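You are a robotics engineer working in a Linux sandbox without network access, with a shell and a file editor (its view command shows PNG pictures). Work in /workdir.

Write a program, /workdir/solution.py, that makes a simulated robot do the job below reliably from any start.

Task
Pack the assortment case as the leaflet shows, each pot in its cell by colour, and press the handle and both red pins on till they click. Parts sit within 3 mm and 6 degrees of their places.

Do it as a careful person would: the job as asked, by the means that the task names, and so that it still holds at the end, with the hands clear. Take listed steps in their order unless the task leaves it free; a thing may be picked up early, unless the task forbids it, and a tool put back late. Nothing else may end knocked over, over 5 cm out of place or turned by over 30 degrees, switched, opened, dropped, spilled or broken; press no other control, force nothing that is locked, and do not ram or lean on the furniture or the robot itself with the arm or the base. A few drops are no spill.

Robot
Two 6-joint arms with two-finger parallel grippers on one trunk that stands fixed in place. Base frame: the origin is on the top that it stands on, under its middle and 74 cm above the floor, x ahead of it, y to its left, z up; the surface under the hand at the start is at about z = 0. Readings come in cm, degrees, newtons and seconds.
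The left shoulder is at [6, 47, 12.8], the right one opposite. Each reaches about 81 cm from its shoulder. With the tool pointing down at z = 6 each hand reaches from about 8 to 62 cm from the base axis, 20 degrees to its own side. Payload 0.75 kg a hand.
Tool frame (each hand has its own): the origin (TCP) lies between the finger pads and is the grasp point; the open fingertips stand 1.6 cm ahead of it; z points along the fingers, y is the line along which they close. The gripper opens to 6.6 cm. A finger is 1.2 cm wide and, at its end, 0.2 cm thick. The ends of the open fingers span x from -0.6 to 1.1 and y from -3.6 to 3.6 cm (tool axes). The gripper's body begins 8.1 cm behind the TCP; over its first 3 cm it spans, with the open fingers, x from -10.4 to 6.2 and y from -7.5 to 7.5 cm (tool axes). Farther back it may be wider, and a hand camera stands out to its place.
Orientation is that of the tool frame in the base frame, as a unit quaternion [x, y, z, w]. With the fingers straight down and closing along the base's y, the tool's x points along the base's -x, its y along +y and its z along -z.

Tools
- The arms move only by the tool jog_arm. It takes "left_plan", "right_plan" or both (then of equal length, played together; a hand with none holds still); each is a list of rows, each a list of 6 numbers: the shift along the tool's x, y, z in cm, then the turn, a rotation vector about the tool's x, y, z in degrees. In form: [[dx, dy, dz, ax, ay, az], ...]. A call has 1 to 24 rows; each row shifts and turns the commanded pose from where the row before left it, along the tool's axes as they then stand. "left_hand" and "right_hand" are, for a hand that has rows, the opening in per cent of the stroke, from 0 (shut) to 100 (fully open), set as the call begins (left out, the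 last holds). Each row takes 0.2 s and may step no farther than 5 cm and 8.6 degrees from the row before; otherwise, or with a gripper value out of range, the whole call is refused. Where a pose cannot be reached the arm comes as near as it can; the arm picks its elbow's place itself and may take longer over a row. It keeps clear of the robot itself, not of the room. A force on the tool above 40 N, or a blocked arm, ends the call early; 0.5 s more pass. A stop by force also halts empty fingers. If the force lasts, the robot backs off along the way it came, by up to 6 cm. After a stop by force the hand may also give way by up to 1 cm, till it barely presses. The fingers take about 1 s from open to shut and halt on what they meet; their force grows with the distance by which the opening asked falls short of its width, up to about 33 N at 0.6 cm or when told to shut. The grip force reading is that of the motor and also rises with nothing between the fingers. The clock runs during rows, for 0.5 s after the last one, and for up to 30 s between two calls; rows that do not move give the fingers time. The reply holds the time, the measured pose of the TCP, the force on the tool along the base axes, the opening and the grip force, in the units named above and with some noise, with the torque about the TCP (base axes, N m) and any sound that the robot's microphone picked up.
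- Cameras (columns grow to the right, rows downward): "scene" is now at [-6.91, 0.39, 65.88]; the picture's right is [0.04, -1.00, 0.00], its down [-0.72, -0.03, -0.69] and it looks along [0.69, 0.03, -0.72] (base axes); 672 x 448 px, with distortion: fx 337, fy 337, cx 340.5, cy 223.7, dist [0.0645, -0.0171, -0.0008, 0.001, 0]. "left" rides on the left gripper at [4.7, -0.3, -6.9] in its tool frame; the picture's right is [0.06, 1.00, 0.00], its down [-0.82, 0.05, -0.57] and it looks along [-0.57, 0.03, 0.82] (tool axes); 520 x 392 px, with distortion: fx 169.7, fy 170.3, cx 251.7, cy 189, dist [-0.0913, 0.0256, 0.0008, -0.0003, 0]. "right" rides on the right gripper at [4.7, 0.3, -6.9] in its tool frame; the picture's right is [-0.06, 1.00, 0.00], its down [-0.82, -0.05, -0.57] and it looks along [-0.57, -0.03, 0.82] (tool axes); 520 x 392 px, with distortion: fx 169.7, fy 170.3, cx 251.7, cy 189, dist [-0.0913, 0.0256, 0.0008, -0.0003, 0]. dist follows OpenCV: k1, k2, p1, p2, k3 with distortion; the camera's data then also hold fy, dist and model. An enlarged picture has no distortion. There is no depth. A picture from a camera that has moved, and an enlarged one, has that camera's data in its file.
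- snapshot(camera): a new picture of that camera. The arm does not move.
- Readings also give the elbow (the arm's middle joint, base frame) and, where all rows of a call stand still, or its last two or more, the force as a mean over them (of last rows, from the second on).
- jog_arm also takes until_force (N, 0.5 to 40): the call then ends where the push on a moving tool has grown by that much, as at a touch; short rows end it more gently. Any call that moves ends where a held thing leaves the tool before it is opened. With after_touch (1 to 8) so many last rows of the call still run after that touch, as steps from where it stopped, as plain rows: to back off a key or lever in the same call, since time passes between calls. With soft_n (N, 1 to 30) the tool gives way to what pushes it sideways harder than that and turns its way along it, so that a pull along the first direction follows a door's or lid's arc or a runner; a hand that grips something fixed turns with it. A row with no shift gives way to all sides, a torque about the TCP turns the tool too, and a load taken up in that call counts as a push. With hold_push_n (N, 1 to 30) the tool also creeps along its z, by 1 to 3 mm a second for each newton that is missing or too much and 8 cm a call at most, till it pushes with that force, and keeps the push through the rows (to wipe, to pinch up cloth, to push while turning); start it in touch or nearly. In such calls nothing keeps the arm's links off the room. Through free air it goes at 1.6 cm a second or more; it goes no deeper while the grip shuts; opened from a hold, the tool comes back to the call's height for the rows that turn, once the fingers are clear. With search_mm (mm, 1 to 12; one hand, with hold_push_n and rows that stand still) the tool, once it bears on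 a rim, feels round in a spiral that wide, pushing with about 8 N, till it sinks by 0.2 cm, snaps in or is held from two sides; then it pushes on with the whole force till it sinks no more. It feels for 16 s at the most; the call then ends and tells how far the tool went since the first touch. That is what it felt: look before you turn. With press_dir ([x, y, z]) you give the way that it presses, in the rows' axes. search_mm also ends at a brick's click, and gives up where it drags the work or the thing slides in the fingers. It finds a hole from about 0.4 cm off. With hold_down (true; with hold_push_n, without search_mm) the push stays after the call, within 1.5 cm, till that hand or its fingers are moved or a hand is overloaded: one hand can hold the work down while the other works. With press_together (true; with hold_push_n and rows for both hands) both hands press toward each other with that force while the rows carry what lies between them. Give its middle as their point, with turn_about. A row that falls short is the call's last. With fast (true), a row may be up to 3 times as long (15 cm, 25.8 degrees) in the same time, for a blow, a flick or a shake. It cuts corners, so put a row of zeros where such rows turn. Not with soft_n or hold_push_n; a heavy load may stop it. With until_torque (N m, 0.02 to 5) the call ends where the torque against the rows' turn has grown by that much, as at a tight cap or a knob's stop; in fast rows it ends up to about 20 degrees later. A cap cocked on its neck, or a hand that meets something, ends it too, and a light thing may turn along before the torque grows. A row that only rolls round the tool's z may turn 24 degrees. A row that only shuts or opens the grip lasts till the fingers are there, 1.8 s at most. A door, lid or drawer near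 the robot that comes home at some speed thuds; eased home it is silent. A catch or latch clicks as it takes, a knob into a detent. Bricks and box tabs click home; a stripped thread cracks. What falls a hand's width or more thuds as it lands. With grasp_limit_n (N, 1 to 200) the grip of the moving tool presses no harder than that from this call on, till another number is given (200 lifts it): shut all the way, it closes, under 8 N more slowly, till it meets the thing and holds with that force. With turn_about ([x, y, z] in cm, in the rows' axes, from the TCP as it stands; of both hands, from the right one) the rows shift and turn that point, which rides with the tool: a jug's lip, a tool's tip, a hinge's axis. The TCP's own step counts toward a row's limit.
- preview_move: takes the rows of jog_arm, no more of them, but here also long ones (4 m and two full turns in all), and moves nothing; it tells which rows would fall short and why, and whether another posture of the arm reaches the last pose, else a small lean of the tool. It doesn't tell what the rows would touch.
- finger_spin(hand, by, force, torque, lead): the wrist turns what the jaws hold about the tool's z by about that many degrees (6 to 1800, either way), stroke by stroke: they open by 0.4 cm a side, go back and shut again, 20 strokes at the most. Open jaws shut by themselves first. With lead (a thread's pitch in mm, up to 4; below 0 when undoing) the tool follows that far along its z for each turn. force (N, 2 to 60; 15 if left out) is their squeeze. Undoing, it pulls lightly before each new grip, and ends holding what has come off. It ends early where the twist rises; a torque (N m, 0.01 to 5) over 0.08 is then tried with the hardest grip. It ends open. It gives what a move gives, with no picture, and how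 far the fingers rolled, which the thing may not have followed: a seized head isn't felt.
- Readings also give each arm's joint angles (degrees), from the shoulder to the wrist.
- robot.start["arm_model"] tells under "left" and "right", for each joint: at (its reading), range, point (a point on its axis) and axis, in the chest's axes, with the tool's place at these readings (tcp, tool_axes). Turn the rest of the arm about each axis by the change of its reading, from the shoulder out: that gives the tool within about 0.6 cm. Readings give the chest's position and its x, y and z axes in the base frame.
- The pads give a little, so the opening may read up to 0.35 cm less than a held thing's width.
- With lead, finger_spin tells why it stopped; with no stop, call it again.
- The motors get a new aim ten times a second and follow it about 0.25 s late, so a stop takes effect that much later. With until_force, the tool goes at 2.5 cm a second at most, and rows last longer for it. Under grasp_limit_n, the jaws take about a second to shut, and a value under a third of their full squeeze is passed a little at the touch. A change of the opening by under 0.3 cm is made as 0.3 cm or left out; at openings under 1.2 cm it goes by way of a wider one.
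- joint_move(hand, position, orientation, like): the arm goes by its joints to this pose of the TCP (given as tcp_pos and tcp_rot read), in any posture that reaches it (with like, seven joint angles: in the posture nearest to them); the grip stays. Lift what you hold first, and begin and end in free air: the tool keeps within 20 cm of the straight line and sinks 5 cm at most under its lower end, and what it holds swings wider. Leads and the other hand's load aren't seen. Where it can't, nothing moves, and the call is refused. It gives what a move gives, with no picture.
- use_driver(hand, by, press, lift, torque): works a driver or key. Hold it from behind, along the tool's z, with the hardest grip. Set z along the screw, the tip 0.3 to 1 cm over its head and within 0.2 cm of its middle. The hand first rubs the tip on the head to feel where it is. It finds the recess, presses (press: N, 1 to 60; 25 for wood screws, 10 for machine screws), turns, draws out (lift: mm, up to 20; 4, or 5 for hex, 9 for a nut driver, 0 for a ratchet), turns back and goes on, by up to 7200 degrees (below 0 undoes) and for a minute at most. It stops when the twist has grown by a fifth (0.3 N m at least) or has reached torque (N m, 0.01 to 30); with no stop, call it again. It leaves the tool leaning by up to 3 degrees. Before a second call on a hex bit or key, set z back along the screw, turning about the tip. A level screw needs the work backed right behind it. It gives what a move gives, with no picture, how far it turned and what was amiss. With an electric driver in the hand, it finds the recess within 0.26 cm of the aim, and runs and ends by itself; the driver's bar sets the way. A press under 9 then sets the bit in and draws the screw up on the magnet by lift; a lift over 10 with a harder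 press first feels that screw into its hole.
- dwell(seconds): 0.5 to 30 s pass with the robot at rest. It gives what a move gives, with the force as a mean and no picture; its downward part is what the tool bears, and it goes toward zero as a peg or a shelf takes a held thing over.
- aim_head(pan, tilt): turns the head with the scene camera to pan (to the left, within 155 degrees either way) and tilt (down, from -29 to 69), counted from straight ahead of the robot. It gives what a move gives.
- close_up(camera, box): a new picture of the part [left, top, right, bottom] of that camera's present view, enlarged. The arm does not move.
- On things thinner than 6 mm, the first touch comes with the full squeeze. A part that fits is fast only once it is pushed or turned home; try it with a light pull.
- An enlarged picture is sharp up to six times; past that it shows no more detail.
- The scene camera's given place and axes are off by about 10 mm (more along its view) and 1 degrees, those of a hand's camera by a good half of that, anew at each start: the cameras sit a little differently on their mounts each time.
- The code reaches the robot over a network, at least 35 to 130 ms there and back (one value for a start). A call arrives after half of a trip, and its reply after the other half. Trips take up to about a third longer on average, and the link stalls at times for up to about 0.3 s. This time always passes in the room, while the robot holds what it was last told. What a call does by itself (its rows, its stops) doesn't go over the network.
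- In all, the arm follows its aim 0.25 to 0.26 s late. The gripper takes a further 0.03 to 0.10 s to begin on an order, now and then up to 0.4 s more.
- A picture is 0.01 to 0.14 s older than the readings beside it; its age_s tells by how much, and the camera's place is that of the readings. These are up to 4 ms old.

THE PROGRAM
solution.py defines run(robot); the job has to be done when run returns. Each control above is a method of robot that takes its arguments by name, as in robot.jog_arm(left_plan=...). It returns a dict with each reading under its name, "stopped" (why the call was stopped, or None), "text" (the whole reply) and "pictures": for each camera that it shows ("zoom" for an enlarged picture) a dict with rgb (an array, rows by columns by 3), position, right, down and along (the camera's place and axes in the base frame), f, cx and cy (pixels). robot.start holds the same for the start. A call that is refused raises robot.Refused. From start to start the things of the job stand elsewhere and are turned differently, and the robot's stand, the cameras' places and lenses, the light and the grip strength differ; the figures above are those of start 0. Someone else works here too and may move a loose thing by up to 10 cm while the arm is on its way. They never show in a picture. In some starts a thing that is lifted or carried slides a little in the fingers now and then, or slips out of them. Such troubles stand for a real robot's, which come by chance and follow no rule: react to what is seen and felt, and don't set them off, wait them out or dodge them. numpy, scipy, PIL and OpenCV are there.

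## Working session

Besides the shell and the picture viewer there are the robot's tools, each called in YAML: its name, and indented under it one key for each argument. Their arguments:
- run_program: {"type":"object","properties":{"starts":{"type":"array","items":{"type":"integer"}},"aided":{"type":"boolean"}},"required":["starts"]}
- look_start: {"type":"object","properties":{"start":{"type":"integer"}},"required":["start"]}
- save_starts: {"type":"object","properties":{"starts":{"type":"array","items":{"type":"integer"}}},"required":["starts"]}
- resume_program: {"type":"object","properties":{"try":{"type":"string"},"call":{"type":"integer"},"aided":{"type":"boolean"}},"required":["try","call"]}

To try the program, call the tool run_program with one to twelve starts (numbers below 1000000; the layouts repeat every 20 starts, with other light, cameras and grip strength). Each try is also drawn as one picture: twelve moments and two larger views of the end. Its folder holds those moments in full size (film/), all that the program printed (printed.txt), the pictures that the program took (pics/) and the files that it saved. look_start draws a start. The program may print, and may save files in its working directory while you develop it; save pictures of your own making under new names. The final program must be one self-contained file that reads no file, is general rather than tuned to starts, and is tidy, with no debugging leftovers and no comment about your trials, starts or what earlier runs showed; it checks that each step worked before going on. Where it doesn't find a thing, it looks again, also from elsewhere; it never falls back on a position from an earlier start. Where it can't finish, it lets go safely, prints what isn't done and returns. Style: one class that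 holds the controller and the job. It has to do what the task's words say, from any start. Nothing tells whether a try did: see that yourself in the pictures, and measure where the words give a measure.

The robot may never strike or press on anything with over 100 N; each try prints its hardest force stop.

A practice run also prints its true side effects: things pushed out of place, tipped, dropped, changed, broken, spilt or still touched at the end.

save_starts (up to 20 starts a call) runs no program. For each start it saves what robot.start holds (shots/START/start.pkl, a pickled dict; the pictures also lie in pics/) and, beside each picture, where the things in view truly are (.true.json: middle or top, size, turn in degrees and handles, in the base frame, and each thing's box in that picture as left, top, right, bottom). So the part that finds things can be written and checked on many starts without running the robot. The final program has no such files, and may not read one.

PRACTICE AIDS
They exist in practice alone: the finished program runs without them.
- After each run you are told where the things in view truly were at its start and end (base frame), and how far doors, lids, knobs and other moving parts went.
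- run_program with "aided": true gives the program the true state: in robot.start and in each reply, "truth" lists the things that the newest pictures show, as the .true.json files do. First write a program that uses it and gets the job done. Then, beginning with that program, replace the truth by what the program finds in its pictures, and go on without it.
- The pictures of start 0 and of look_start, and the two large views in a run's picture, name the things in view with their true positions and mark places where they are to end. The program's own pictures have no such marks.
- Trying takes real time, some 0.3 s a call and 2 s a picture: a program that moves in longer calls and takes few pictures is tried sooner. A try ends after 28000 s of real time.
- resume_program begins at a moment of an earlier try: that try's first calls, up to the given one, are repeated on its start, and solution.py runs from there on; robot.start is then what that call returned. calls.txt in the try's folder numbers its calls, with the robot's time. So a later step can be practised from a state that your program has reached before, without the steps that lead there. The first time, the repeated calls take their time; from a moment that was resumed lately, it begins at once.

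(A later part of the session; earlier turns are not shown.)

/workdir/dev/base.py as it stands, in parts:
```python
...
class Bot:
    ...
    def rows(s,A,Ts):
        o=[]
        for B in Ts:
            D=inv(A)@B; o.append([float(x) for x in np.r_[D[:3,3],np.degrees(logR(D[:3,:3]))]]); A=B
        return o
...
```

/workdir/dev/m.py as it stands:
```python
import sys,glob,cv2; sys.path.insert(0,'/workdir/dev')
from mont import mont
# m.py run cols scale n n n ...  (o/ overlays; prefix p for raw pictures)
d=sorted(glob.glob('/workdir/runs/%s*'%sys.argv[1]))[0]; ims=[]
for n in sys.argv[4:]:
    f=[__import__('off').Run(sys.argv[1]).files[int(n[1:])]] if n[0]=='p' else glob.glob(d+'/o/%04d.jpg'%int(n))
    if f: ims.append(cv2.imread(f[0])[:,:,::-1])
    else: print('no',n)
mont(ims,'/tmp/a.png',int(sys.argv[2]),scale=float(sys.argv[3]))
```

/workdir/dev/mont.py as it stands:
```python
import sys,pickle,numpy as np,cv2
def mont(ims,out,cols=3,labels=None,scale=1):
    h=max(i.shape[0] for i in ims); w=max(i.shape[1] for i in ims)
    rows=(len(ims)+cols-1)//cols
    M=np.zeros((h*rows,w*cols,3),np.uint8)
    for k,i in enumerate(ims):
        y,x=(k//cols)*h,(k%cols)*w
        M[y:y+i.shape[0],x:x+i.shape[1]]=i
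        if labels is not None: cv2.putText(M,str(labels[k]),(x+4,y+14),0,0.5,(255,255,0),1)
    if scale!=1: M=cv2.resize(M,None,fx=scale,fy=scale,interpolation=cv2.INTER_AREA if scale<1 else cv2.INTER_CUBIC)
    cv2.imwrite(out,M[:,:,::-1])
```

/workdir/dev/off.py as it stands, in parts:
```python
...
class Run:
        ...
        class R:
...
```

```bash
cd /workdir && sed -n '/===== the blue pot in cell 1/,$p' runs/011_start0/log.txt | cut -c1-210 | head -120
```

```text
===== the blue pot in cell 1 call 198 t 293.7
ROUTE blue pot 1 1.76 right [0.   0.   4.35] [ 0.    0.34 -0.94] final cpu 0.2
200 travel left [-10.   48.5  20. ] err [ 0.09 -0.05  0.08] q [ 15. -27. 117.   3.  90.  18.]
201 grip right 4.9 -> 4.9 0.0
203 travel right [  7.8  -23.96  11.11] err [ 0.02 -0.04  0.07] q [ 43.  36.  70. -11.  91. -44.]
205 look right at [  7.75 -24.05  11.11] corr 0.10 0.25 marks [ 815. 1051.  393.] cpu 0.2
      blue pot 1 [53. 53. 19.]  est-true [-0.01  0.03  0.03] true [  7.8 -24.5   3.6] yaw -90.0/90.0 tilt 0/0.2
206 glide right err [0.06 0.   0.11] 0.28 F [0.6, 0.2, 1.3] w 4.9
208 look right at [  7.83 -23.93   8.02] corr 0.04 0.14 marks [536. 684. 269.] cpu 0.2
      blue pot 1 [69. 69. 19.]  est-true [-0.02  0.03  0.07] true [  7.8 -24.5   3.6] yaw -90.0/90.0 tilt 0/0.3
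209 glide right err [0.05 0.05 0.05] 0.34 F [1.6, 1.7, 2.4] w 4.9
209 settle 0 from [0.05 0.05 0.05] to [0.05 0.05 0.05] 0.34
210 grip right 0 -> 3.16 32.9
211 glide right err [ 0.07 -0.01 -0.07] 0.27 F [0.5, 0.9, -3.1] w 3.16
214 look right at [  7.83 -23.93   9.52] corr 0.08 0.19 marks [ 958. 1092.  501.] cpu 0.3
      blue pot 1 [85. 87. 16.]  est-true [ 0.06 -0.03  0.16] true [  7.8 -24.5   7. ] yaw -90.0/89.8 tilt 0/1.2
      recon 16 15(0.01,0) 
ROUTE blue pot 1 1.03 right [-0.01  0.04  4.21] [-0.02 -0.33 -0.94] final cpu 0.0
217 travel right [ 2.39  6.75 11.95] err [-0.1   0.21 -0.08] q [ 60.  61.  24.  12.  78. 149.]
220 look right at [ 2.46  6.87 11.83] corr 0.19 0.34 marks [1810. 2224.  871.] cpu 0.4
      blue pot 1 [87. 89. 15.]  est-true [0.02 0.03 0.06] true [2.5 7.4 9.4] yaw 90.0/-89.8 tilt 1/1.8
      recon 16 16(0.01,0) 
221 glide right err [-0.07  0.01 -0.05] 0.31 F [0.2, 0.6, 0.9] w 3.16
224 look right at [2.42 6.72 6.86] corr 0.08 0.23 marks [1561. 1957.  720.] cpu 0.4
      blue pot 1 [82. 87. 12.]  est-true [-0.   -0.04  0.09] true [2.4 7.3 4.4] yaw 90.0/-90.1 tilt 0/0.7
      recon 12 12(0.42,5) 
225 settle 1 from [-0.04 -0.07 -0.09] to [-0.    0.05  0.02] 0.50
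226 glide right err [0.08 0.03 0.09] 0.22 F [4.3, 6.3, 6.6] w 3.16
226 lowered to [0.13 0.12 0.26]
229 grip right 4.06 -> 4.08 0.1
230 glide right err [-0.03 -0.1  -0.08] 0.24 F [0.1, 0.0, -3.5] w 4.08
233 look right at [ 2.56  6.86 10.19] corr 0.04 0.14 marks [1949. 2491.  871.] cpu 0.5
      blue pot 1 [66. 90. 18.]  est-true [-0.04 -0.05 -0.02] true [2.6 7.6 3.8] yaw 89.0/-90.2 tilt 0/0.0
   misfit blue pot 1 [ 0.29 -0.01  0.01]
233 !!!! TROUBLE the blue pot 1 stands askew in its cell
236 glide right err [ 0.08 -0.1  -0.06] 0.33 F [-7.2, -11.6, -2.6] w 4.08
===== the blue pot in cell 1 call 237 t 354.4
ROUTE blue pot 1 0.02 left [0.   0.   4.35] [ 0.  0. -1.] final cpu 0.3
240 travel right [-10.  -51.5  20. ] err [-0.29  0.   -0.05] q [ -8. -27. 118.   4.  92.  -8.]
241 grip left 4.9 -> 4.9 0.1
243 travel left [ 2.74  7.35 11.43] err [ 0.14  0.23 -0.01] q [-53.  34.  69.   3.  78.  -6.]
245 look left at [ 2.89  7.56 11.47] corr 0.05 0.17 marks [1212. 1563.  624.] cpu 0.3
      blue pot 1 [55. 70. 17.]  est-true [-0.02 -0.06  0.03] true [2.6 7.6 3.8] yaw 89.0/-90.1 tilt 0/0.1
246 glide left err [-0.08 -0.15  0.1 ] 0.39 F [1.1, -0.3, 1.9] w 4.9
248 look left at [2.71 7.24 8.36] corr 0.05 0.14 marks [ 949. 1273.  437.] cpu 0.3
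      blue pot 1 [55. 73. 13.]  est-true [-0.04 -0.04  0.07] true [2.6 7.6 3.8] yaw 89.0/-90.1 tilt 0/0.2
249 glide left err [0.   0.07 0.1 ] 0.19 F [1.0, -0.6, 1.7] w 4.9
249 settle 0 from [0.   0.07 0.1 ] to [0.   0.07 0.1 ] 0.19
250 grip left 0 -> 3.16 33.2
251 glide left err [-0.04  0.11 -0.37] 0.31 F [0.5, -0.6, -4.2] w 3.16
254 look left at [2.73 7.57 9.77] corr 0.04 0.06 marks [1634. 1960.  811.] cpu 0.4
      blue pot 1 [41. 62.  9.]  est-true [-0.02 -0.06 -0.05] true [2.6 7.8 7. ] yaw 89.0/-90.1 tilt 0/0.1
      recon 9 9(0.01,0) 
ROUTE blue pot 1 0.01 left [ 0.03 -0.03  4.52] [ 0.   -0.01 -1.  ] final cpu 0.0
255 travel left [ 2.55  7.12 12.44] err [ 0.04  0.11 -0.29] q [-54.  34.  67.   3.  79.  -6.]
258 look left at [ 2.59  7.26 12.17] corr 0.03 0.08 marks [1666. 2037.  852.] cpu 0.4
      blue pot 1 [56. 65. 15.]  est-true [0.05 0.03 0.07] true [2.4 7.4 9.3] yaw 89.0/-89.8 tilt 0/1.0
      recon 15 14(0.01,0) 
259 glide left err [ 0.09  0.   -0.09] 0.16 F [0.2, -2.1, 2.3] w 3.16
262 look left at [2.74 7.12 7.32] corr 0.05 0.06 marks [1545. 1935.  718.] cpu 0.4
      blue pot 1 [40. 60.  7.]  est-true [0.03 0.02 0.07] true [2.5 7.3 4.5] yaw 89.0/-90.1 tilt 1/0.9
      recon 8 8(0.02,0) 
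264 settle 2 from [ 0.08  0.03 -0.05] to [-0.03 -0.   -0.05] 0.25
265 glide left err [0.06 0.   0.05] 0.10 F [-0.3, 0.6, 1.6] w 3.16
265 lowered to [0.02 0.08 0.18]
268 grip left 4.06 -> 4.08 0.1
269 glide left err [ 0.01  0.07 -0.15] 0.33 F [0.2, 0.6, -3.4] w 4.08
272 look left at [ 2.55  7.21 10.51] corr 0.04 0.26 marks [1953. 2396.  953.] cpu 0.4
      blue pot 1 [ 73. 106.  21.]  est-true [ 0.07 -0.07 -0.02] true [2.4 7.4 3.8] yaw 89.0/-90.2 tilt 0/0.2
   misfit blue pot 1 [ 0.05 -0.02  0.07]
===== the yellow pot in cell 2 call 272 t 400.7
ROUTE yellow pot 1 0.67 right [0.   0.   4.35] [ 0.    0.17 -0.98] final cpu 0.3
274 travel left [-10.   48.5  20. ] err [ 0.08 -0.09 -0.07] q [ 15. -27. 118.   3.  90.  18.]
275 grip right 4.9 -> 4.86 0.0
277 travel right [  1.48 -18.19  11.29] err [-0.07 -0.08 -0.18] q [48. 20. 91.  3. 62.  4.]
279 look right at [  1.4  -18.28  10.99] corr 0.12 0.17 marks [512. 742. 216.] cpu 0.2
      yellow pot 1 [71. 77. 22.]  est-true [-0.02 -0.01  0.03] true [  1.4 -18.3   3.6] yaw -90.0/90.0 tilt 0/0.2
280 glide right err [ 0.08  0.02 -0.02] 0.28 F [0.3, 0.1, 2.5] w 4.86
282 look right at [  1.54 -18.17   8.06] corr 0.06 0.06 marks [372. 545. 141.] cpu 0.2
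      yellow pot 1 [57. 59. 16.]  est-true [-0.03 -0.03  0.05] true [  1.4 -18.3   3.6] yaw -90.0/90.0 tilt 0/0.4
283 glide right err [ 0.05 -0.03 -0.12] 0.19 F [1.9, -0.5, 2.6] w 4.86
283 settle 0 from [ 0.05 -0.03 -0.12] to [ 0.05 -0.03 -0.12] 0.19
284 grip right 0 -> 3.16 33.2
285 glide right err [-0.03 -0.05 -0.05] 0.13 F [0.6, -0.4, -4.5] w 3.16
288 look right at [  1.44 -18.28   9.61] corr 0.04 0.05 marks [ 913. 1113.  441.] cpu 0.3
      yellow pot 1 [20. 42.  3.]  est-true [-0.05 -0.    0.09] true [  1.4 -18.4   7.1] yaw -90.0/89.9 tilt 0/1.5
      recon 3 3(0.03,0) 
ROUTE yellow pot 1 0.53 right [0.05 0.06 4.08] [ 0.11  0.12 -0.99] final cpu 0.0
290 travel right [ 2.51  2.61 12.02] err [-0.04 -0.07  0.15] q [60. 61. 21.  4. 91.  1.]
293 look right at [ 2.56  2.5  12.15] corr 0.09 0.27 marks [1684. 2114.  771.] cpu 0.4
      yellow pot 1 [22. 42.  2.]  est-true [ 0.04 -0.07  0.13] true [2.4 2.4 9.6] yaw -75.0/104.8 tilt 1/0.7
      recon 2 2(0.02,0) 
294 glide right err [ 0.09  0.08 -0.14] 0.20 F [1.8, 1.2, -2.4] w 3.16
297 look right at [2.56 2.67 6.87] corr 0.05 0.21 marks [1518. 1947.  622.] cpu 0.4
      yellow pot 1 [ 8. 41. -2.] UNSEEN est-true [-0.03  0.    0.03] true [2.5 2.5 4.3] yaw -75.0/105.1 tilt 1/0.6
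      recon -1 -2(0.18,2) -3(0.88,11) 4(1.68,24) -5(1.54,22) 1(3.64,49) -3(4.93,76) -1(5.21,76) 
299 travel right [-12.    -1.5   10.41] err [-0.11  0.   -0.03] q [73. 42. 57.  4. 82. 43.]
300 glide right err [ 0.01  0.07 -0.14] 0.36 F [-1.3, -1.6, 3.2] w 3.16
303 grip right 4.06 -> 4.08 0.0
304 glide right err [ 0.07  0.09 -0.29] 0.29 F [0.2, 0.0, -3.9] w 4.08
304 !!!! TROUBLE the yellow pot 1 is not where it should be
307 glide right err [ 0.07  0.13 -0.08] 0.16 F [-0.3, 0.4, -2.9] w 4.08
===== the yellow pot in cell 2 call 308 t 459.0
310 travel right [-10.  -51.5  20. ] err [-0.13  0.13  0.01] q [ -9. -26. 117.   4.  92.  -9.]
314 gather: missing [] cpu 1.5
     new yellow pot 1 est-true [ 0.03  0.03 -0.  ] true [-13.3  -2.3   2.5] yaw -100.0/90.0 tilt 0/0.1
ROUTE yellow pot 1 0.05 left [0.   0.   4.35] [ 0.  0. -1.] final cpu 0.3
315 grip left 4.9 -> 4.86 0.1
317 travel left [-13.2   -2.53  10.15] err [ 0.21 -0.01 -0.06] q [-76.  39.  63.   3.  79.   1.]
320 look left at [-13.    -2.56  10.06] corr 0.04 0.26 marks [ 840. 1093.  508.] cpu 0.4
      yellow pot 1 [63. 65. 28.]  est-true [0.02 0.09 0.17] true [-13.3  -2.3   2.5] yaw -100.0/90.0 tilt 0/0.1
321 glide left err [ 0.08 -0.06  0.23] 0.41 F [0.6, -0.6, 2.3] w 4.86
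323 look left at [-13.05  -2.54   7.36] corr 0.08 0.15 marks [575. 711. 362.] cpu 0.2
      yellow pot 1 [71. 72. 25.]  est-true [0.02 0.09 0.12] true [-13.3  -2.3   2.5] yaw -100.0/90.0 tilt 0/0.1
324 glide left err [0.03 0.04 0.11] 0.27 F [1.4, -1.4, 2.3] w 4.86
324 settle 0 from [0.03 0.04 0.11] to [0.03 0.04 0.11] 0.27
325 grip left 0 -> 3.16 33.1
326 glide left err [-0.04  0.06 -0.3 ] 0.49 F [-1.4, 0.3, -3.2] w 3.16
329 look left at [-13.2   -2.38   8.59] corr 0.05 0.20 marks [652. 869. 388.] cpu 0.3
      yellow pot 1 [44. 54.  7.]  est-true [0.04 0.09 0.13] true [-13.3  -2.2   5.7] yaw -101.0/89.9 tilt 0/0.3
```

```bash
cd /workdir && python3 dev/m.py 011_start0 3 1 286 287 288 295 296 297
```

```text
(no output)
```

View /tmp/a.png

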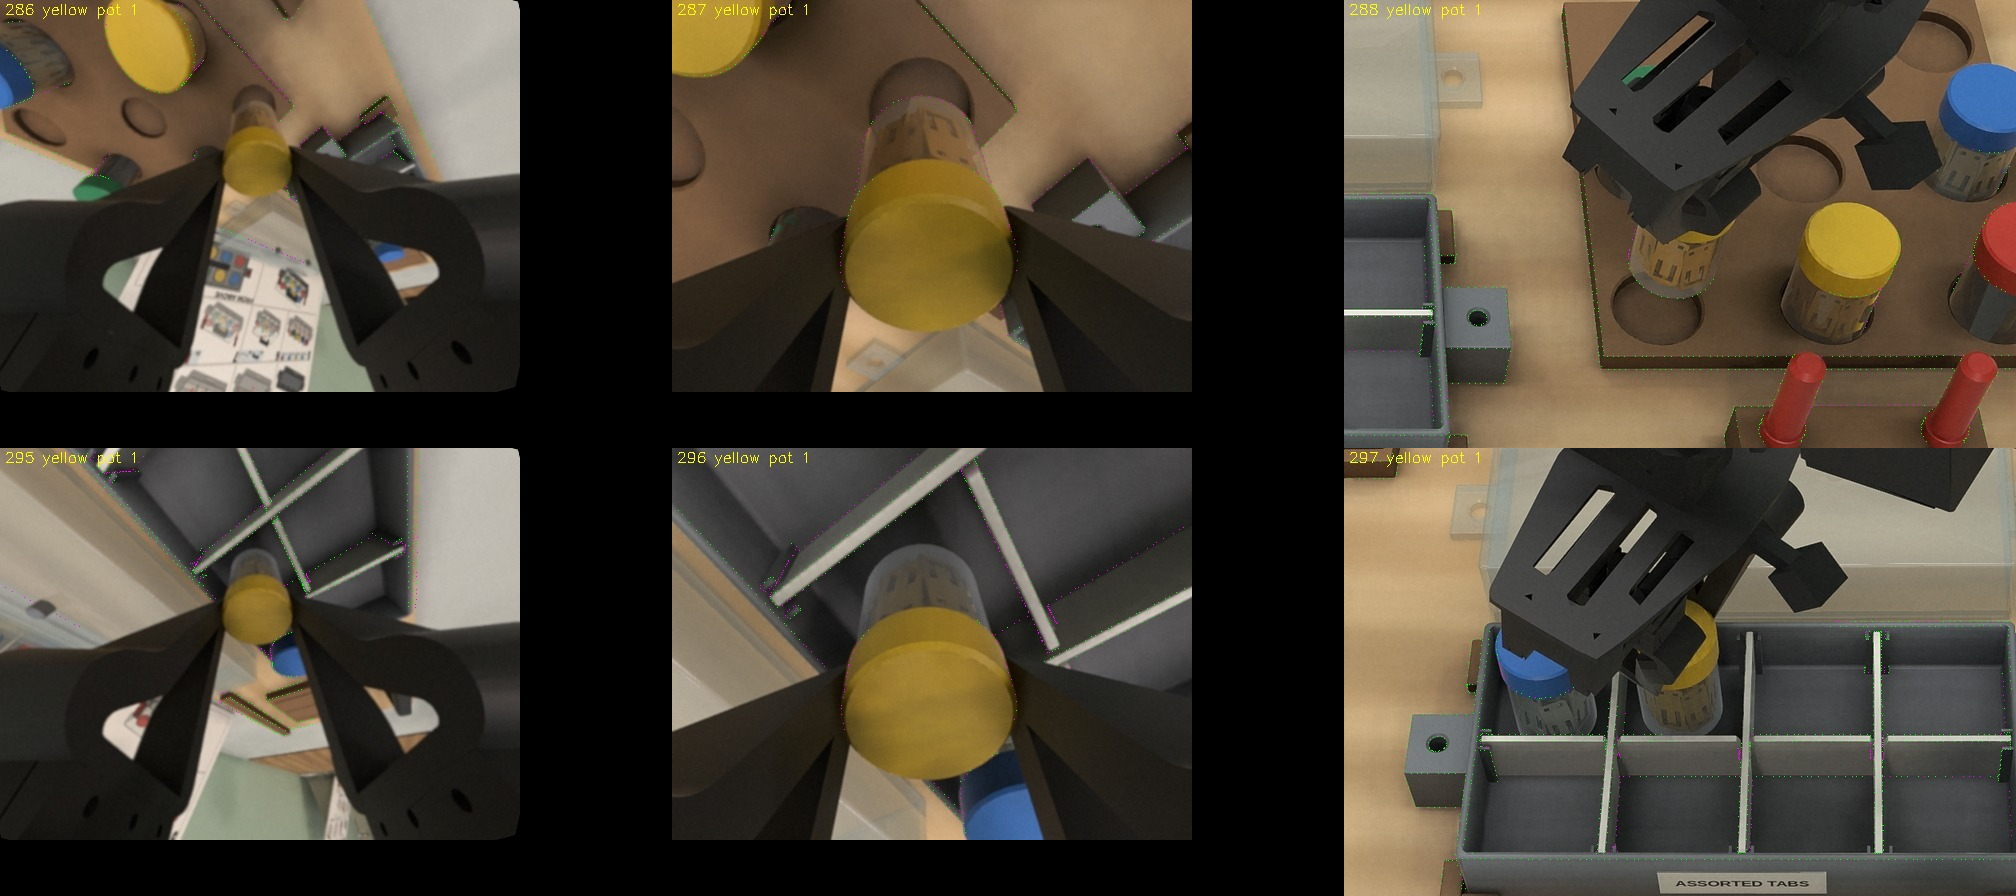

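```bash
cd /workdir && python3 dev/z.py 011_start0 2 500 297 288 224
```

```text
297 {'yellow pot 1': False} [ 8.   41.   -2.36] err [-0.03  0.    0.03] tilt 0.6/1
288 {'yellow pot 1': True} [20.   42.    3.25] err [-0.05 -0.    0.09] tilt 1.5/0
224 {'blue pot 1': True} [82.   87.   12.19] err [-0.   -0.04  0.09] tilt 0.7/0
```

View /tmp/a.png

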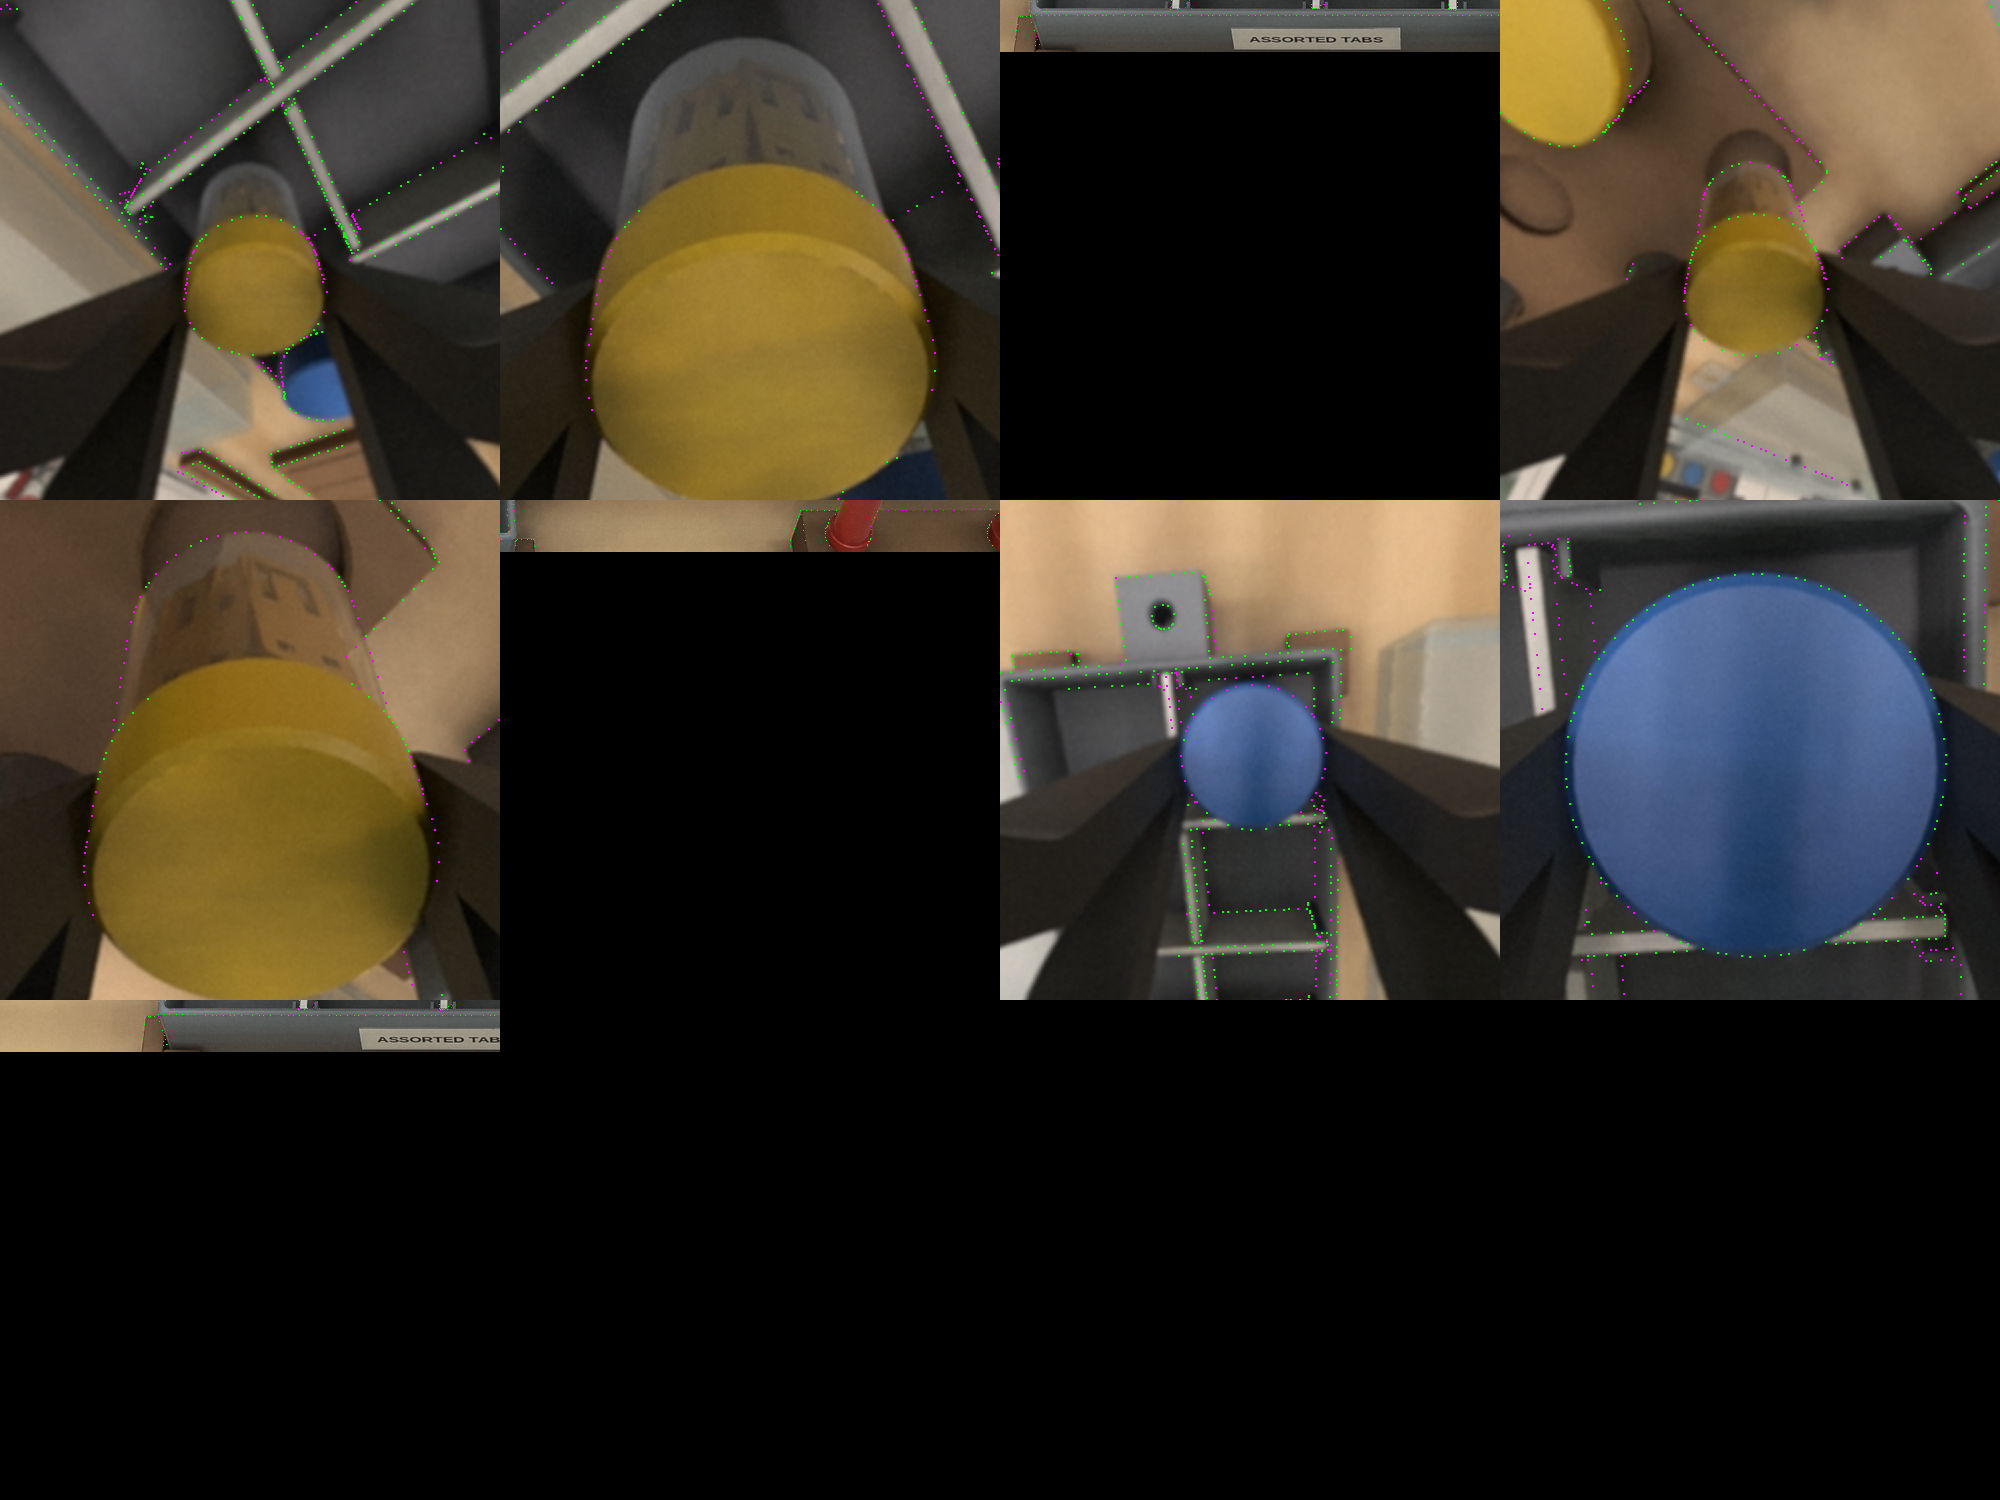

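```bash
cd /workdir && cat > dev/c.py <<'E'
import sys; sys.path.insert(0,'/workdir/dev')
from off import *
# c.py run hand a b : readings of calls a..b
r=Run(sys.argv[1]); h=sys.argv[2]; prev=None
for n in range(int(sys.argv[3]),int(sys.argv[4])+1):
    _,k,a,x=r.calls[n]
    if h+'_tcp_pos' not in x: print(n,k); continue
    p=np.array(x[h+'_tcp_pos']); rows=np.array(a.get(h+'_plan',[[0]*6])); R=Rotation.from_quat(x[h+'_tcp_rot']).as_matrix()
    print(n,k,len(rows),'cmd',R@rows[:,:3].sum(0),'moved',p-prev if prev is not None else p,'F',x[h+'_force'],'w',x[h+'_grip_width'],'q',np.array(x[h+'_joint angles'])[[0,1,3,4,5,6]]); prev=p
E
python3 dev/c.py 011_start0 right 221 231; python3 dev/c.py 011_start0 left 262 269; for s in 1 7 8; do echo; echo START $s; grep -n 'TROUBLE\|lowered\|misfit\|=====' runs/011_start$s/log.txt | cut -c1-150; done
```

```text
221 jog_arm 13 cmd [ 0.42 -0.76 -5.38] moved [33.95  8.87  7.04] F [0.2, 0.6, 0.9] w 3.16 q [ 59.2  49.6  44.4  14.2  69.6 147.1]
222 snapshot
223 close_up
224 close_up
225 jog_arm 2 cmd [-0.16  0.42  1.06] moved [0.09 0.11 0.06] F [-2.7, -4.9, -1.2] w 3.16 q [ 59.2  49.8  44.   14.2  69.5 147.1]
226 jog_arm 6 cmd [-0.14 -0.16 -1.82] moved [ 0.09  0.03 -0.71] F [4.3, 6.3, 6.6] w 3.16 q [ 59.2  49.7  45.4  14.2  67.8 146.9]
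227 jog_arm 2 cmd [0.2  0.18 1.2 ] moved [ 0.02  0.08 -0.01] F [6.8, 11.1, 2.3] w 3.16 q [ 59.2  49.7  45.5  14.3  67.5 146.9]
228 jog_arm 2 cmd [ 0.02  0.08 -0.01] moved [0. 0. 0.] F [-1.1, -1.9, 0.4] w 3.16 q [ 59.2  49.7  45.5  14.3  67.5 146.9]
229 jog_arm 1 cmd [0. 0. 0.] moved [0.02 0.04 0.02] F [3.1, 6.4, 1.8] w 4.08 q [ 59.2  49.7  45.5  14.3  67.4 146.9]
230 jog_arm 11 cmd [0.08 0.22 5.13] moved [-0.1  -0.1   3.92] F [0.1, 0.0, -3.5] w 4.08 q [ 59.2  49.1  39.2  13.8  74.3 148.2]
231 snapshot
262 close_up
263 jog_arm 2 cmd [-0.03 -0.31  0.7 ] moved [34.12 10.29  7.26] F [-0.9, 1.1, -1.0] w 3.16 q [53.6 26.3 83.  -2.5 72.8  5.8]
264 jog_arm 2 cmd [-0.27 -0.07  0.48] moved [-0.06 -0.03  0.01] F [6.1, -6.5, -1.0] w 3.16 q [54.1 25.5 84.2 -3.6 71.2  6.8]
265 jog_arm 6 cmd [ 0.04  0.25 -1.88] moved [ 0.05  0.   -0.67] F [-0.3, 0.6, 1.6] w 3.16 q [54.1 26.  84.8 -3.6 70.1  6.8]
266 jog_arm 2 cmd [ 0.18 -0.17  0.76] moved [-0.02  0.05  0.01] F [-0.1, 0.3, -1.4] w 3.16 q [54.1 26.  84.8 -3.7 70.3  6.8]
267 jog_arm 2 cmd [-0.02  0.05  0.01] moved [ 0.   -0.01  0.  ] F [-0.2, 0.2, -1.3] w 3.16 q [54.1 26.  84.8 -3.7 70.3  6.8]
268 jog_arm 1 cmd [0. 0. 0.] moved [0. 0. 0.] F [0.0, 0.0, -1.6] w 4.08 q [54.1 26.  84.8 -3.7 70.3  6.8]
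269 jog_arm 11 cmd [-0.05 -0.4   4.7 ] moved [0.   0.04 3.84] F [0.2, 0.6, -3.4] w 4.08 q [54.1 23.9 80.6 -3.7 77.   6.8]

START 1
31:===== the long divider call 53 t 108.4
62:79 lowered to [0.09 0.   0.17]
69:   misfit long divider 1 [ 0.19 -0.22  1.39]
70:===== short divider 1 call 88 t 159.9
101:116 lowered to [0.02 0.03 0.27]
108:   misfit short divider 1 [0.09 0.   1.22]
109:===== short divider 2 call 125 t 209.4
140:153 lowered to [ 0.03 -0.    0.09]
147:   misfit short divider 2 [0.09 0.02 1.05]
148:===== short divider 3 call 162 t 259.0
179:191 lowered to [0.09 0.02 0.24]
186:   misfit short divider 3 [0.05 0.02 0.37]
187:===== the blue pot in cell 1 call 200 t 308.7
215:227 lowered to [0.04 0.12 0.68]
220:   misfit blue pot 1 [ 0.11 -0.03  0.05]
221:===== the yellow pot in cell 2 call 234 t 360.4
239:249 !!!! TROUBLE the arm met something on its way
241:===== the yellow pot in cell 2 call 253 t 392.2
244:255 !!!! TROUBLE the yellow pot 1 is not where it should be
246:===== the yellow pot in cell 2 call 259 t 401.5
257:271 !!!! TROUBLE the yellow pot 1 is not where it should be
259:===== the yellow pot in cell 2 call 275 t 431.6
290:311 lowered to [ 0.03 -0.09  0.98]
296:318 !!!! TROUBLE the yellow pot 1 is not where it should be

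START 7
31:===== the long divider call 52 t 107.7
63:79 lowered to [0.09 0.02 0.16]
70:   misfit long divider 1 [ 0.13 -0.06  0.86]
71:===== short divider 1 call 88 t 159.6
127:139 lowered to [ 0.07 -0.03  0.24]
134:   misfit short divider 1 [0.04 0.03 0.46]
135:===== short divider 2 call 148 t 249.9
168:183 lowered to [0.14 0.02 0.37]
175:   misfit short divider 2 [ 0.15 -0.02  0.95]
176:===== short divider 3 call 192 t 314.9
208:222 lowered to [0.13 0.03 0.32]
215:   misfit short divider 3 [0.11 0.   1.32]
216:===== the blue pot in cell 1 call 231 t 366.1
246:262 !!!! TROUBLE the blue pot 1 is not where it should be
248:===== the blue pot in cell 1 call 266 t 424.9
278:299 lowered to [0.17 0.13 0.73]
283:   misfit blue pot 1 [ 0.11 -0.01  0.07]
284:===== the yellow pot in cell 2 call 306 t 476.2
299:319 !!!! TROUBLE the yellow pot 1 is not where it should be
301:===== the yellow pot in cell 2 call 323 t 508.1
305:330 !!!! TROUBLE the yellow pot 1 is out of reach
306:===== the yellow pot in cell 2 call 331 t 515.7
307:331 !!!! TROUBLE the yellow pot 1 is out of reach

START 8
32:===== the long divider call 54 t 111.7
63:81 lowered to [0.13 0.02 0.28]
70:   misfit long divider 1 [ 0.08 -0.06  1.08]
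71:===== short divider 1 call 91 t 161.8
102:118 lowered to [0.08 0.   0.07]
109:   misfit short divider 1 [0.06 0.04 0.5 ]
110:===== short divider 2 call 127 t 206.1
140:152 !!!! TROUBLE the short divider 2 does not enter its slots
142:===== short divider 2 call 156 t 241.0
157:168 !!!! TROUBLE the short divider 2 does not enter its slots
159:===== short divider 2 call 172 t 259.4
178:192 lowered to [0.17 0.17 0.43]
185:   misfit short divider 2 [0.03 0.05 0.11]
186:===== short divider 3 call 201 t 296.2
220:234 lowered to [0.04 0.09 0.41]
227:   misfit short divider 3 [0.05 0.05 0.46]
228:===== the blue pot in cell 1 call 243 t 349.9
257:273 lowered to [0.03 0.11 0.68]
262:   misfit blue pot 1 [ 0.12 -0.01  0.01]
263:===== the yellow pot in cell 2 call 280 t 409.4
284:303 !!!! TROUBLE the yellow pot 1 is not where it should be
286:===== the yellow pot in cell 2 call 307 t 459.1
320:350 lowered to [ 1.53 -0.02  6.76]
326:   misfit yellow pot 1 [ 1.39 -0.01  5.68]
327:357 !!!! TROUBLE the yellow pot 1 stands askew in its cell
```

```bash
cd /workdir && sed -n '221,258p' runs/011_start1/log.txt | cut -c1-200; echo; sed -n '286,327p' runs/011_start8/log.txt | cut -c1-200
```

```text
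===== the yellow pot in cell 2 call 234 t 360.4
ROUTE yellow pot 1 0.71 right [0.   0.   4.35] [ 0.    0.17 -0.98] final cpu 0.3
235 grip right 4.9 -> 4.86 0.0
237 travel right [  1.46 -18.19  11.29] err [ 0.05 -0.04 -0.04] q [49. 20. 90.  2. 61.  4.]
239 look right at [  1.56 -18.26  11.18] corr 0.09 0.20 marks [487. 758. 201.] cpu 0.3
      yellow pot 1 [67. 79. 17.]  est-true [-0.03 -0.01  0.03] true [  1.4 -18.3   3.6] yaw -90.0/90.0 tilt 0/0.9
240 glide right err [ 0.07  0.05 -0.06] 0.27 F [0.9, 0.5, 2.6] w 4.86
242 look right at [  1.52 -18.17   7.99] corr 0.07 0.11 marks [348. 538. 139.] cpu 0.2
      yellow pot 1 [50. 56. 14.]  est-true [-0.03 -0.01  0.03] true [  1.4 -18.3   3.6] yaw -90.0/90.0 tilt 0/1.2
243 glide right err [-0.01 -0.04  0.06] 0.14 F [0.5, -0.8, 1.9] w 4.86
243 settle 0 from [-0.01 -0.04  0.06] to [-0.01 -0.04  0.06] 0.14
244 grip right 0 -> 3.17 32.8
245 glide right err [-0.15 -0.12 -0.28] 0.86 F [-1.2, -0.1, -4.1] w 3.17
248 look right at [  1.3  -18.44   9.54] corr 0.04 0.19 marks [1139. 1521.  523.] cpu 0.4
      yellow pot 1 [19. 42.  3.]  est-true [-0.06 -0.02  0.1 ] true [  1.3 -18.5   6.9] yaw -90.0/90.1 tilt 1/1.3
      recon 3 3(0.05,0) 
ROUTE yellow pot 1 0.52 right [0.01 0.02 4.2 ] [ 0.11  0.12 -0.99] final cpu 0.0
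   249 jog_arm stopped stopped in row 16 (right hand): the held thing left the tool; the commanded pose is now the measured one ['stopped in row 16 (right hand): the held thing left the tool; the comm
249 !!!! TROUBLE the arm met something on its way
252 glide right err [-0.1  -0.1  -0.34] 0.63 F [0.1, 0.4, -3.0] w 0.0
===== the yellow pot in cell 2 call 253 t 392.2
ROUTE yellow pot 1 0.52 right [0.01 0.02 4.2 ] [ 0.11  0.12 -0.99] final cpu 0.0
255 travel right [ 2.61  2.57 12.13] err [ 0.   -0.1   0.11] q [61. 61. 20.  3. 91.  0.]
255 !!!! TROUBLE the yellow pot 1 is not where it should be
258 glide right err [-0.13 -0.22  0.45] 0.46 F [-0.6, 0.4, -1.5] w 0.0
===== the yellow pot in cell 2 call 259 t 401.5
261 travel right [ -7.5 -53.5  20. ] err [ 0.02 -0.12  0.06] q [-14. -21. 114.   3.  89. -14.]
265 gather: missing [] cpu 1.6
     new yellow pot 1 est-true [-1.49  0.19 -0.72] true [ 2.  -7.7  4.1] yaw -76.0/81.8 tilt 46/108.9
ROUTE yellow pot 1 9.25 right [0.  0.  1.9] [0.   0.97 0.26] meet cpu 2.1
   meet at [-9.53 -1.69 15.01] giver z [ 0.73  0.35 -0.58] taker z [-0.63 -0.47 -0.62] [0.   0.   4.35] [ 0.  0. -1.]
266 grip right 4.75 -> 4.75 0.0
268 travel right [ 0.25 -7.58  9.36] err [-0.07 -0.01  0.02] q [56. 42. 61.  7. 79. 63.]
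271 look right at [ 0.19 -7.6   9.35] corr 0.04 0.11 marks [1798. 2852.  629.] cpu 0.8
      yellow pot 1 [24. 76. -6.] UNSEEN est-true [-1.49  0.19 -0.72] true [ 2.  -7.7  4.1] yaw -76.0/81.8 tilt 46/108.9
      recon -11 -2(3.67,16) 
271 !!!! TROUBLE the yellow pot 1 is not where it should be
274 glide right err [-0.12  0.02 -0.06] 0.21 F [0.9, 0.7, -3.6] w 4.75

===== the yellow pot in cell 2 call 307 t 459.1
309 travel left [-5.77 41.7  20.  ] err [ 0.03 -0.03  0.11] q [  7. -18. 112.   1.  88.   9.]
313 gather: missing [] cpu 1.5
     new yellow pot 1 est-true [-0.03  0.03 -0.  ] true [-14.4  -6.5   2.5] yaw -62.0/90.0 tilt 0/0.1
ROUTE yellow pot 1 0.02 left [0.   0.   4.35] [ 0.  0. -1.] final cpu 0.3
314 grip left 4.9 -> 4.96 0.0
316 travel left [-14.36  -6.74  10.15] err [ 0.08 -0.01 -0.05] q [-77.  37.  67.   1.  78.  -2.]
319 look left at [-14.33  -6.74  10.11] corr 0.05 0.23 marks [616. 873. 346.] cpu 0.3
      yellow pot 1 [64. 68. 25.]  est-true [-0.02  0.08  0.13] true [-14.4  -6.5   2.5] yaw -62.0/90.0 tilt 0/0.1
320 glide left err [-0.01 -0.04 -0.  ] 0.18 F [1.4, -1.2, 1.6] w 4.96
322 look left at [-14.35  -6.71   7.09] corr 0.02 0.19 marks [452. 588. 263.] cpu 0.2
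      yellow pot 1 [53. 59. 16.]  est-true [-0.01  0.08  0.1 ] true [-14.4  -6.5   2.5] yaw -62.0/90.0 tilt 0/0.2
323 glide left err [-0.05 -0.09  0.06] 0.16 F [0.3, -1.1, 1.8] w 4.96
323 settle 0 from [-0.05 -0.09  0.06] to [-0.05 -0.09  0.06] 0.16
324 grip left 0 -> 3.15 33.3
325 glide left err [-0.05 -0.1  -0.13] 0.29 F [0.8, -1.3, -4.4] w 3.15
328 look left at [-14.38  -6.75   8.37] corr 0.03 0.18 marks [503. 684. 270.] cpu 0.3
      yellow pot 1 [22. 44.  1.]  est-true [-0.05  0.1   0.06] true [-14.4  -6.6   5.9] yaw -62.0/90.0 tilt 0/0.5
      recon 0 1(0.03,0) 
ROUTE yellow pot 1 0.01 left [-0.01  0.01  4.12] [ 0.  0. -1.] final cpu 0.0
329 travel left [ 2.49  2.1  12.04] err [ 0.01 -0.02 -0.12] q [-54.  35.  67.   2.  80.   6.]
332 look left at [ 2.52  2.06 11.94] corr 0.04 0.14 marks [1762. 2253.  834.] cpu 0.4
      yellow pot 1 [27. 50.  2.]  est-true [0.01 0.08 0.14] true [2.4 2.2 9.4] yaw -47.0/105.0 tilt 0/1.0
      recon 2 2(0.01,0) 
333 glide left err [-0.08 -0.01 -0.  ] 0.44 F [1.1, -0.4, 1.5] w 3.15
336 look left at [2.43 2.08 7.04] corr 0.04 0.23 marks [1682. 2190.  682.] cpu 0.4
      yellow pot 1 [19. 44. -0.] UNSEEN est-true [-0.03  0.05  0.15] true [2.3 2.3 4.5] yaw -47.0/105.1 tilt 1/1.1
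      recon 1 -1(0.72,9) -1(1.40,16) 5(1.52,21) 1(2.24,28) 9(3.20,43) -9(4.00,59) 0(5.34,77) MOVED est-true [ 0.56 -1.07  0.63] true [2.3 2.3 4.5] yaw -47.0/100.1 tilt 1/42.3
341 settle 5 from [ 1.29 -2.59  1.13] to [-0.25 -0.07 -0.54] 5.75
344 look left at [2.17 2.2  6.17] corr 0.07 0.10 marks [1485. 2174.  548.] cpu 0.4
      yellow pot 1 [70. 93. 12.]  est-true [ 0.22 -0.4   0.01] true [1.7 3.  4. ] yaw -48.0/104.7 tilt 9/3.7
      recon 12 23(0.98,12) MOVED est-true [0.03 0.01 0.06] true [1.7 3.  4. ] yaw -48.0/105.0 tilt 9/8.6
349 settle 5 from [-0.85  0.85 -0.56] to [ 0.68 -0.3  -0.78] 3.46
350 glide left err [ 0.33 -0.44 -0.04] 3.52 F [-1.7, -0.2, 22.5] w 3.15
350 lowered to [ 1.53 -0.02  6.76]
353 grip left 4.05 -> 4.03 0.0
354 glide left err [ 0.17 -0.15 -2.55] 2.77 F [0.1, -0.3, -2.5] w 4.03
357 look left at [3.67 0.89 7.59] corr 0.02 0.19 marks [1805. 2381.  739.] cpu 0.5
      yellow pot 1 [  4.  75. -15.] UNSEEN est-true [ 0.6  -0.97  0.04] true [3.4 1.5 3.8] yaw -51.0/105.0 tilt 0/0.1
      recon -13 20(1.01,6) MOVED est-true [-0.09 -0.13  0.02] true [3.4 1.5 3.8] yaw -51.0/105.1 tilt 0/5.6
   misfit yellow pot 1 [ 1.39 -0.01  5.68]
357 !!!! TROUBLE the yellow pot 1 stands askew in its cell
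```

```bash
cd /workdir && grep -n '249 jog' runs/011_start1/log.txt | cut -c1-700; python3 dev/c.py 011_start1 right 245 252; python3 dev/m.py 011_start1 3 1 p264 p265 269 270 271; grep -n 'TROUBLE' -B14 runs/011_start7/log.txt | sed -n '17,60p' | cut -c1-200
```

```text
238:   249 jog_arm stopped stopped in row 16 (right hand): the held thing left the tool; the commanded pose is now the measured one ['stopped in row 16 (right hand): the held thing left the tool; the commanded pose is now the measured one']
245 jog_arm 8 cmd [0.39 0.24 4.66] moved [ 32.61 -15.64   9.56] F [-1.2, -0.1, -4.1] w 3.17 q [ 48.9   9.2 104.8   2.   57.3   4. ]
246 snapshot
247 close_up
248 close_up
249 jog_arm 24 cmd [ 0.54 20.34  1.76] moved [ 2.99 13.43  2.69] F [3.1, 4.7, 1.0] w 0.0 q [55.7 32.2 63.6  2.5 76.1  1.9]
250 jog_arm 2 cmd [0. 0. 0.] moved [ 0.    0.   -0.01] F [2.7, 5.1, 1.5] w 0.0 q [55.7 32.2 63.6  2.5 76.1  1.9]
251 jog_arm 2 cmd [-0.   -0.   -0.01] moved [0. 0. 0.] F [2.9, 4.4, 1.6] w 0.0 q [55.7 32.2 63.6  2.5 76.1  1.9]
252 jog_arm 11 cmd [0.05 0.11 4.38] moved [-0.13 -0.09  3.16] F [0.1, 0.4, -3.0] w 0.0 q [55.7 31.9 57.9  2.5 82.7  1.9]
285-ROUTE yellow pot 1 0.05 right [0.   0.   4.35] [ 0.  0. -1.] final cpu 0.3
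286-308 travel left [-8.5 56.5 20. ] err [0.27 0.21 0.25] q [ 12. -24. 115.  -4.  90.  12.]
287-309 grip right 4.9 -> 4.93 0.0
288-311 travel right [  1.56 -18.07  11.25] err [ 0.14 -0.02 -0.02] q [40. 14. 98. -2. 69. -7.]
289-313 look right at [  1.7  -18.12  11.23] corr 0.03 0.09 marks [601. 867. 290.] cpu 0.2
290-      yellow pot 1 [70. 77. 22.]  est-true [-0.02  0.01  0.03] true [  1.4 -18.3   3.6] yaw -90.0/90.0 tilt 0/0.6
291-314 glide right err [ 0.06 -0.    0.07] 0.11 F [0.2, 0.2, 3.1] w 4.93
292-316 look right at [  1.61 -18.14   8.16] corr 0.02 0.11 marks [443. 626. 194.] cpu 0.2
293-      yellow pot 1 [59. 67. 17.]  est-true [-0.02  0.    0.04] true [  1.4 -18.3   3.6] yaw -90.0/90.0 tilt 0/0.9
294-317 glide right err [ 0.02  0.02 -0.01] 0.33 F [-0.9, 0.1, 2.4] w 4.93
295-317 settle 0 from [ 0.02  0.02 -0.01] to [ 0.02  0.02 -0.01] 0.33
296-318 grip right 0 -> 3.18 33.0
297-   319 jog_arm stopped stopped in row 8 (right hand): the held thing left the tool; the commanded pose is now the measured one ['stopped in row 8 (right hand): the held thing left the tool; the co
298-319 glide right err [-0.01 -0.   -0.03] 0.28 F [1.7, 0.4, -1.0] w 0.0
299:319 !!!! TROUBLE the yellow pot 1 is not where it should be
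300-322 glide right err [-0.13  0.03 -0.21] 0.32 F [-0.3, 0.4, -3.8] w 0.0
301-===== the yellow pot in cell 2 call 323 t 508.1
302-326 travel right [ -8.5 -43.5  20. ] err [ 0.08 -0.02  0.17] q [-12. -24. 115.  -1.  89. -14.]
303-330 gather: missing [] cpu 1.5
304-     new yellow pot 1 est-true [ 0.23 -0.14 -0.18] true [  2.8 -21.7   3.4] yaw 65.0/67.3 tilt 88/91.1
305:330 !!!! TROUBLE the yellow pot 1 is out of reach
306-===== the yellow pot in cell 2 call 331 t 515.7
307:331 !!!! TROUBLE the yellow pot 1 is out of reach
```

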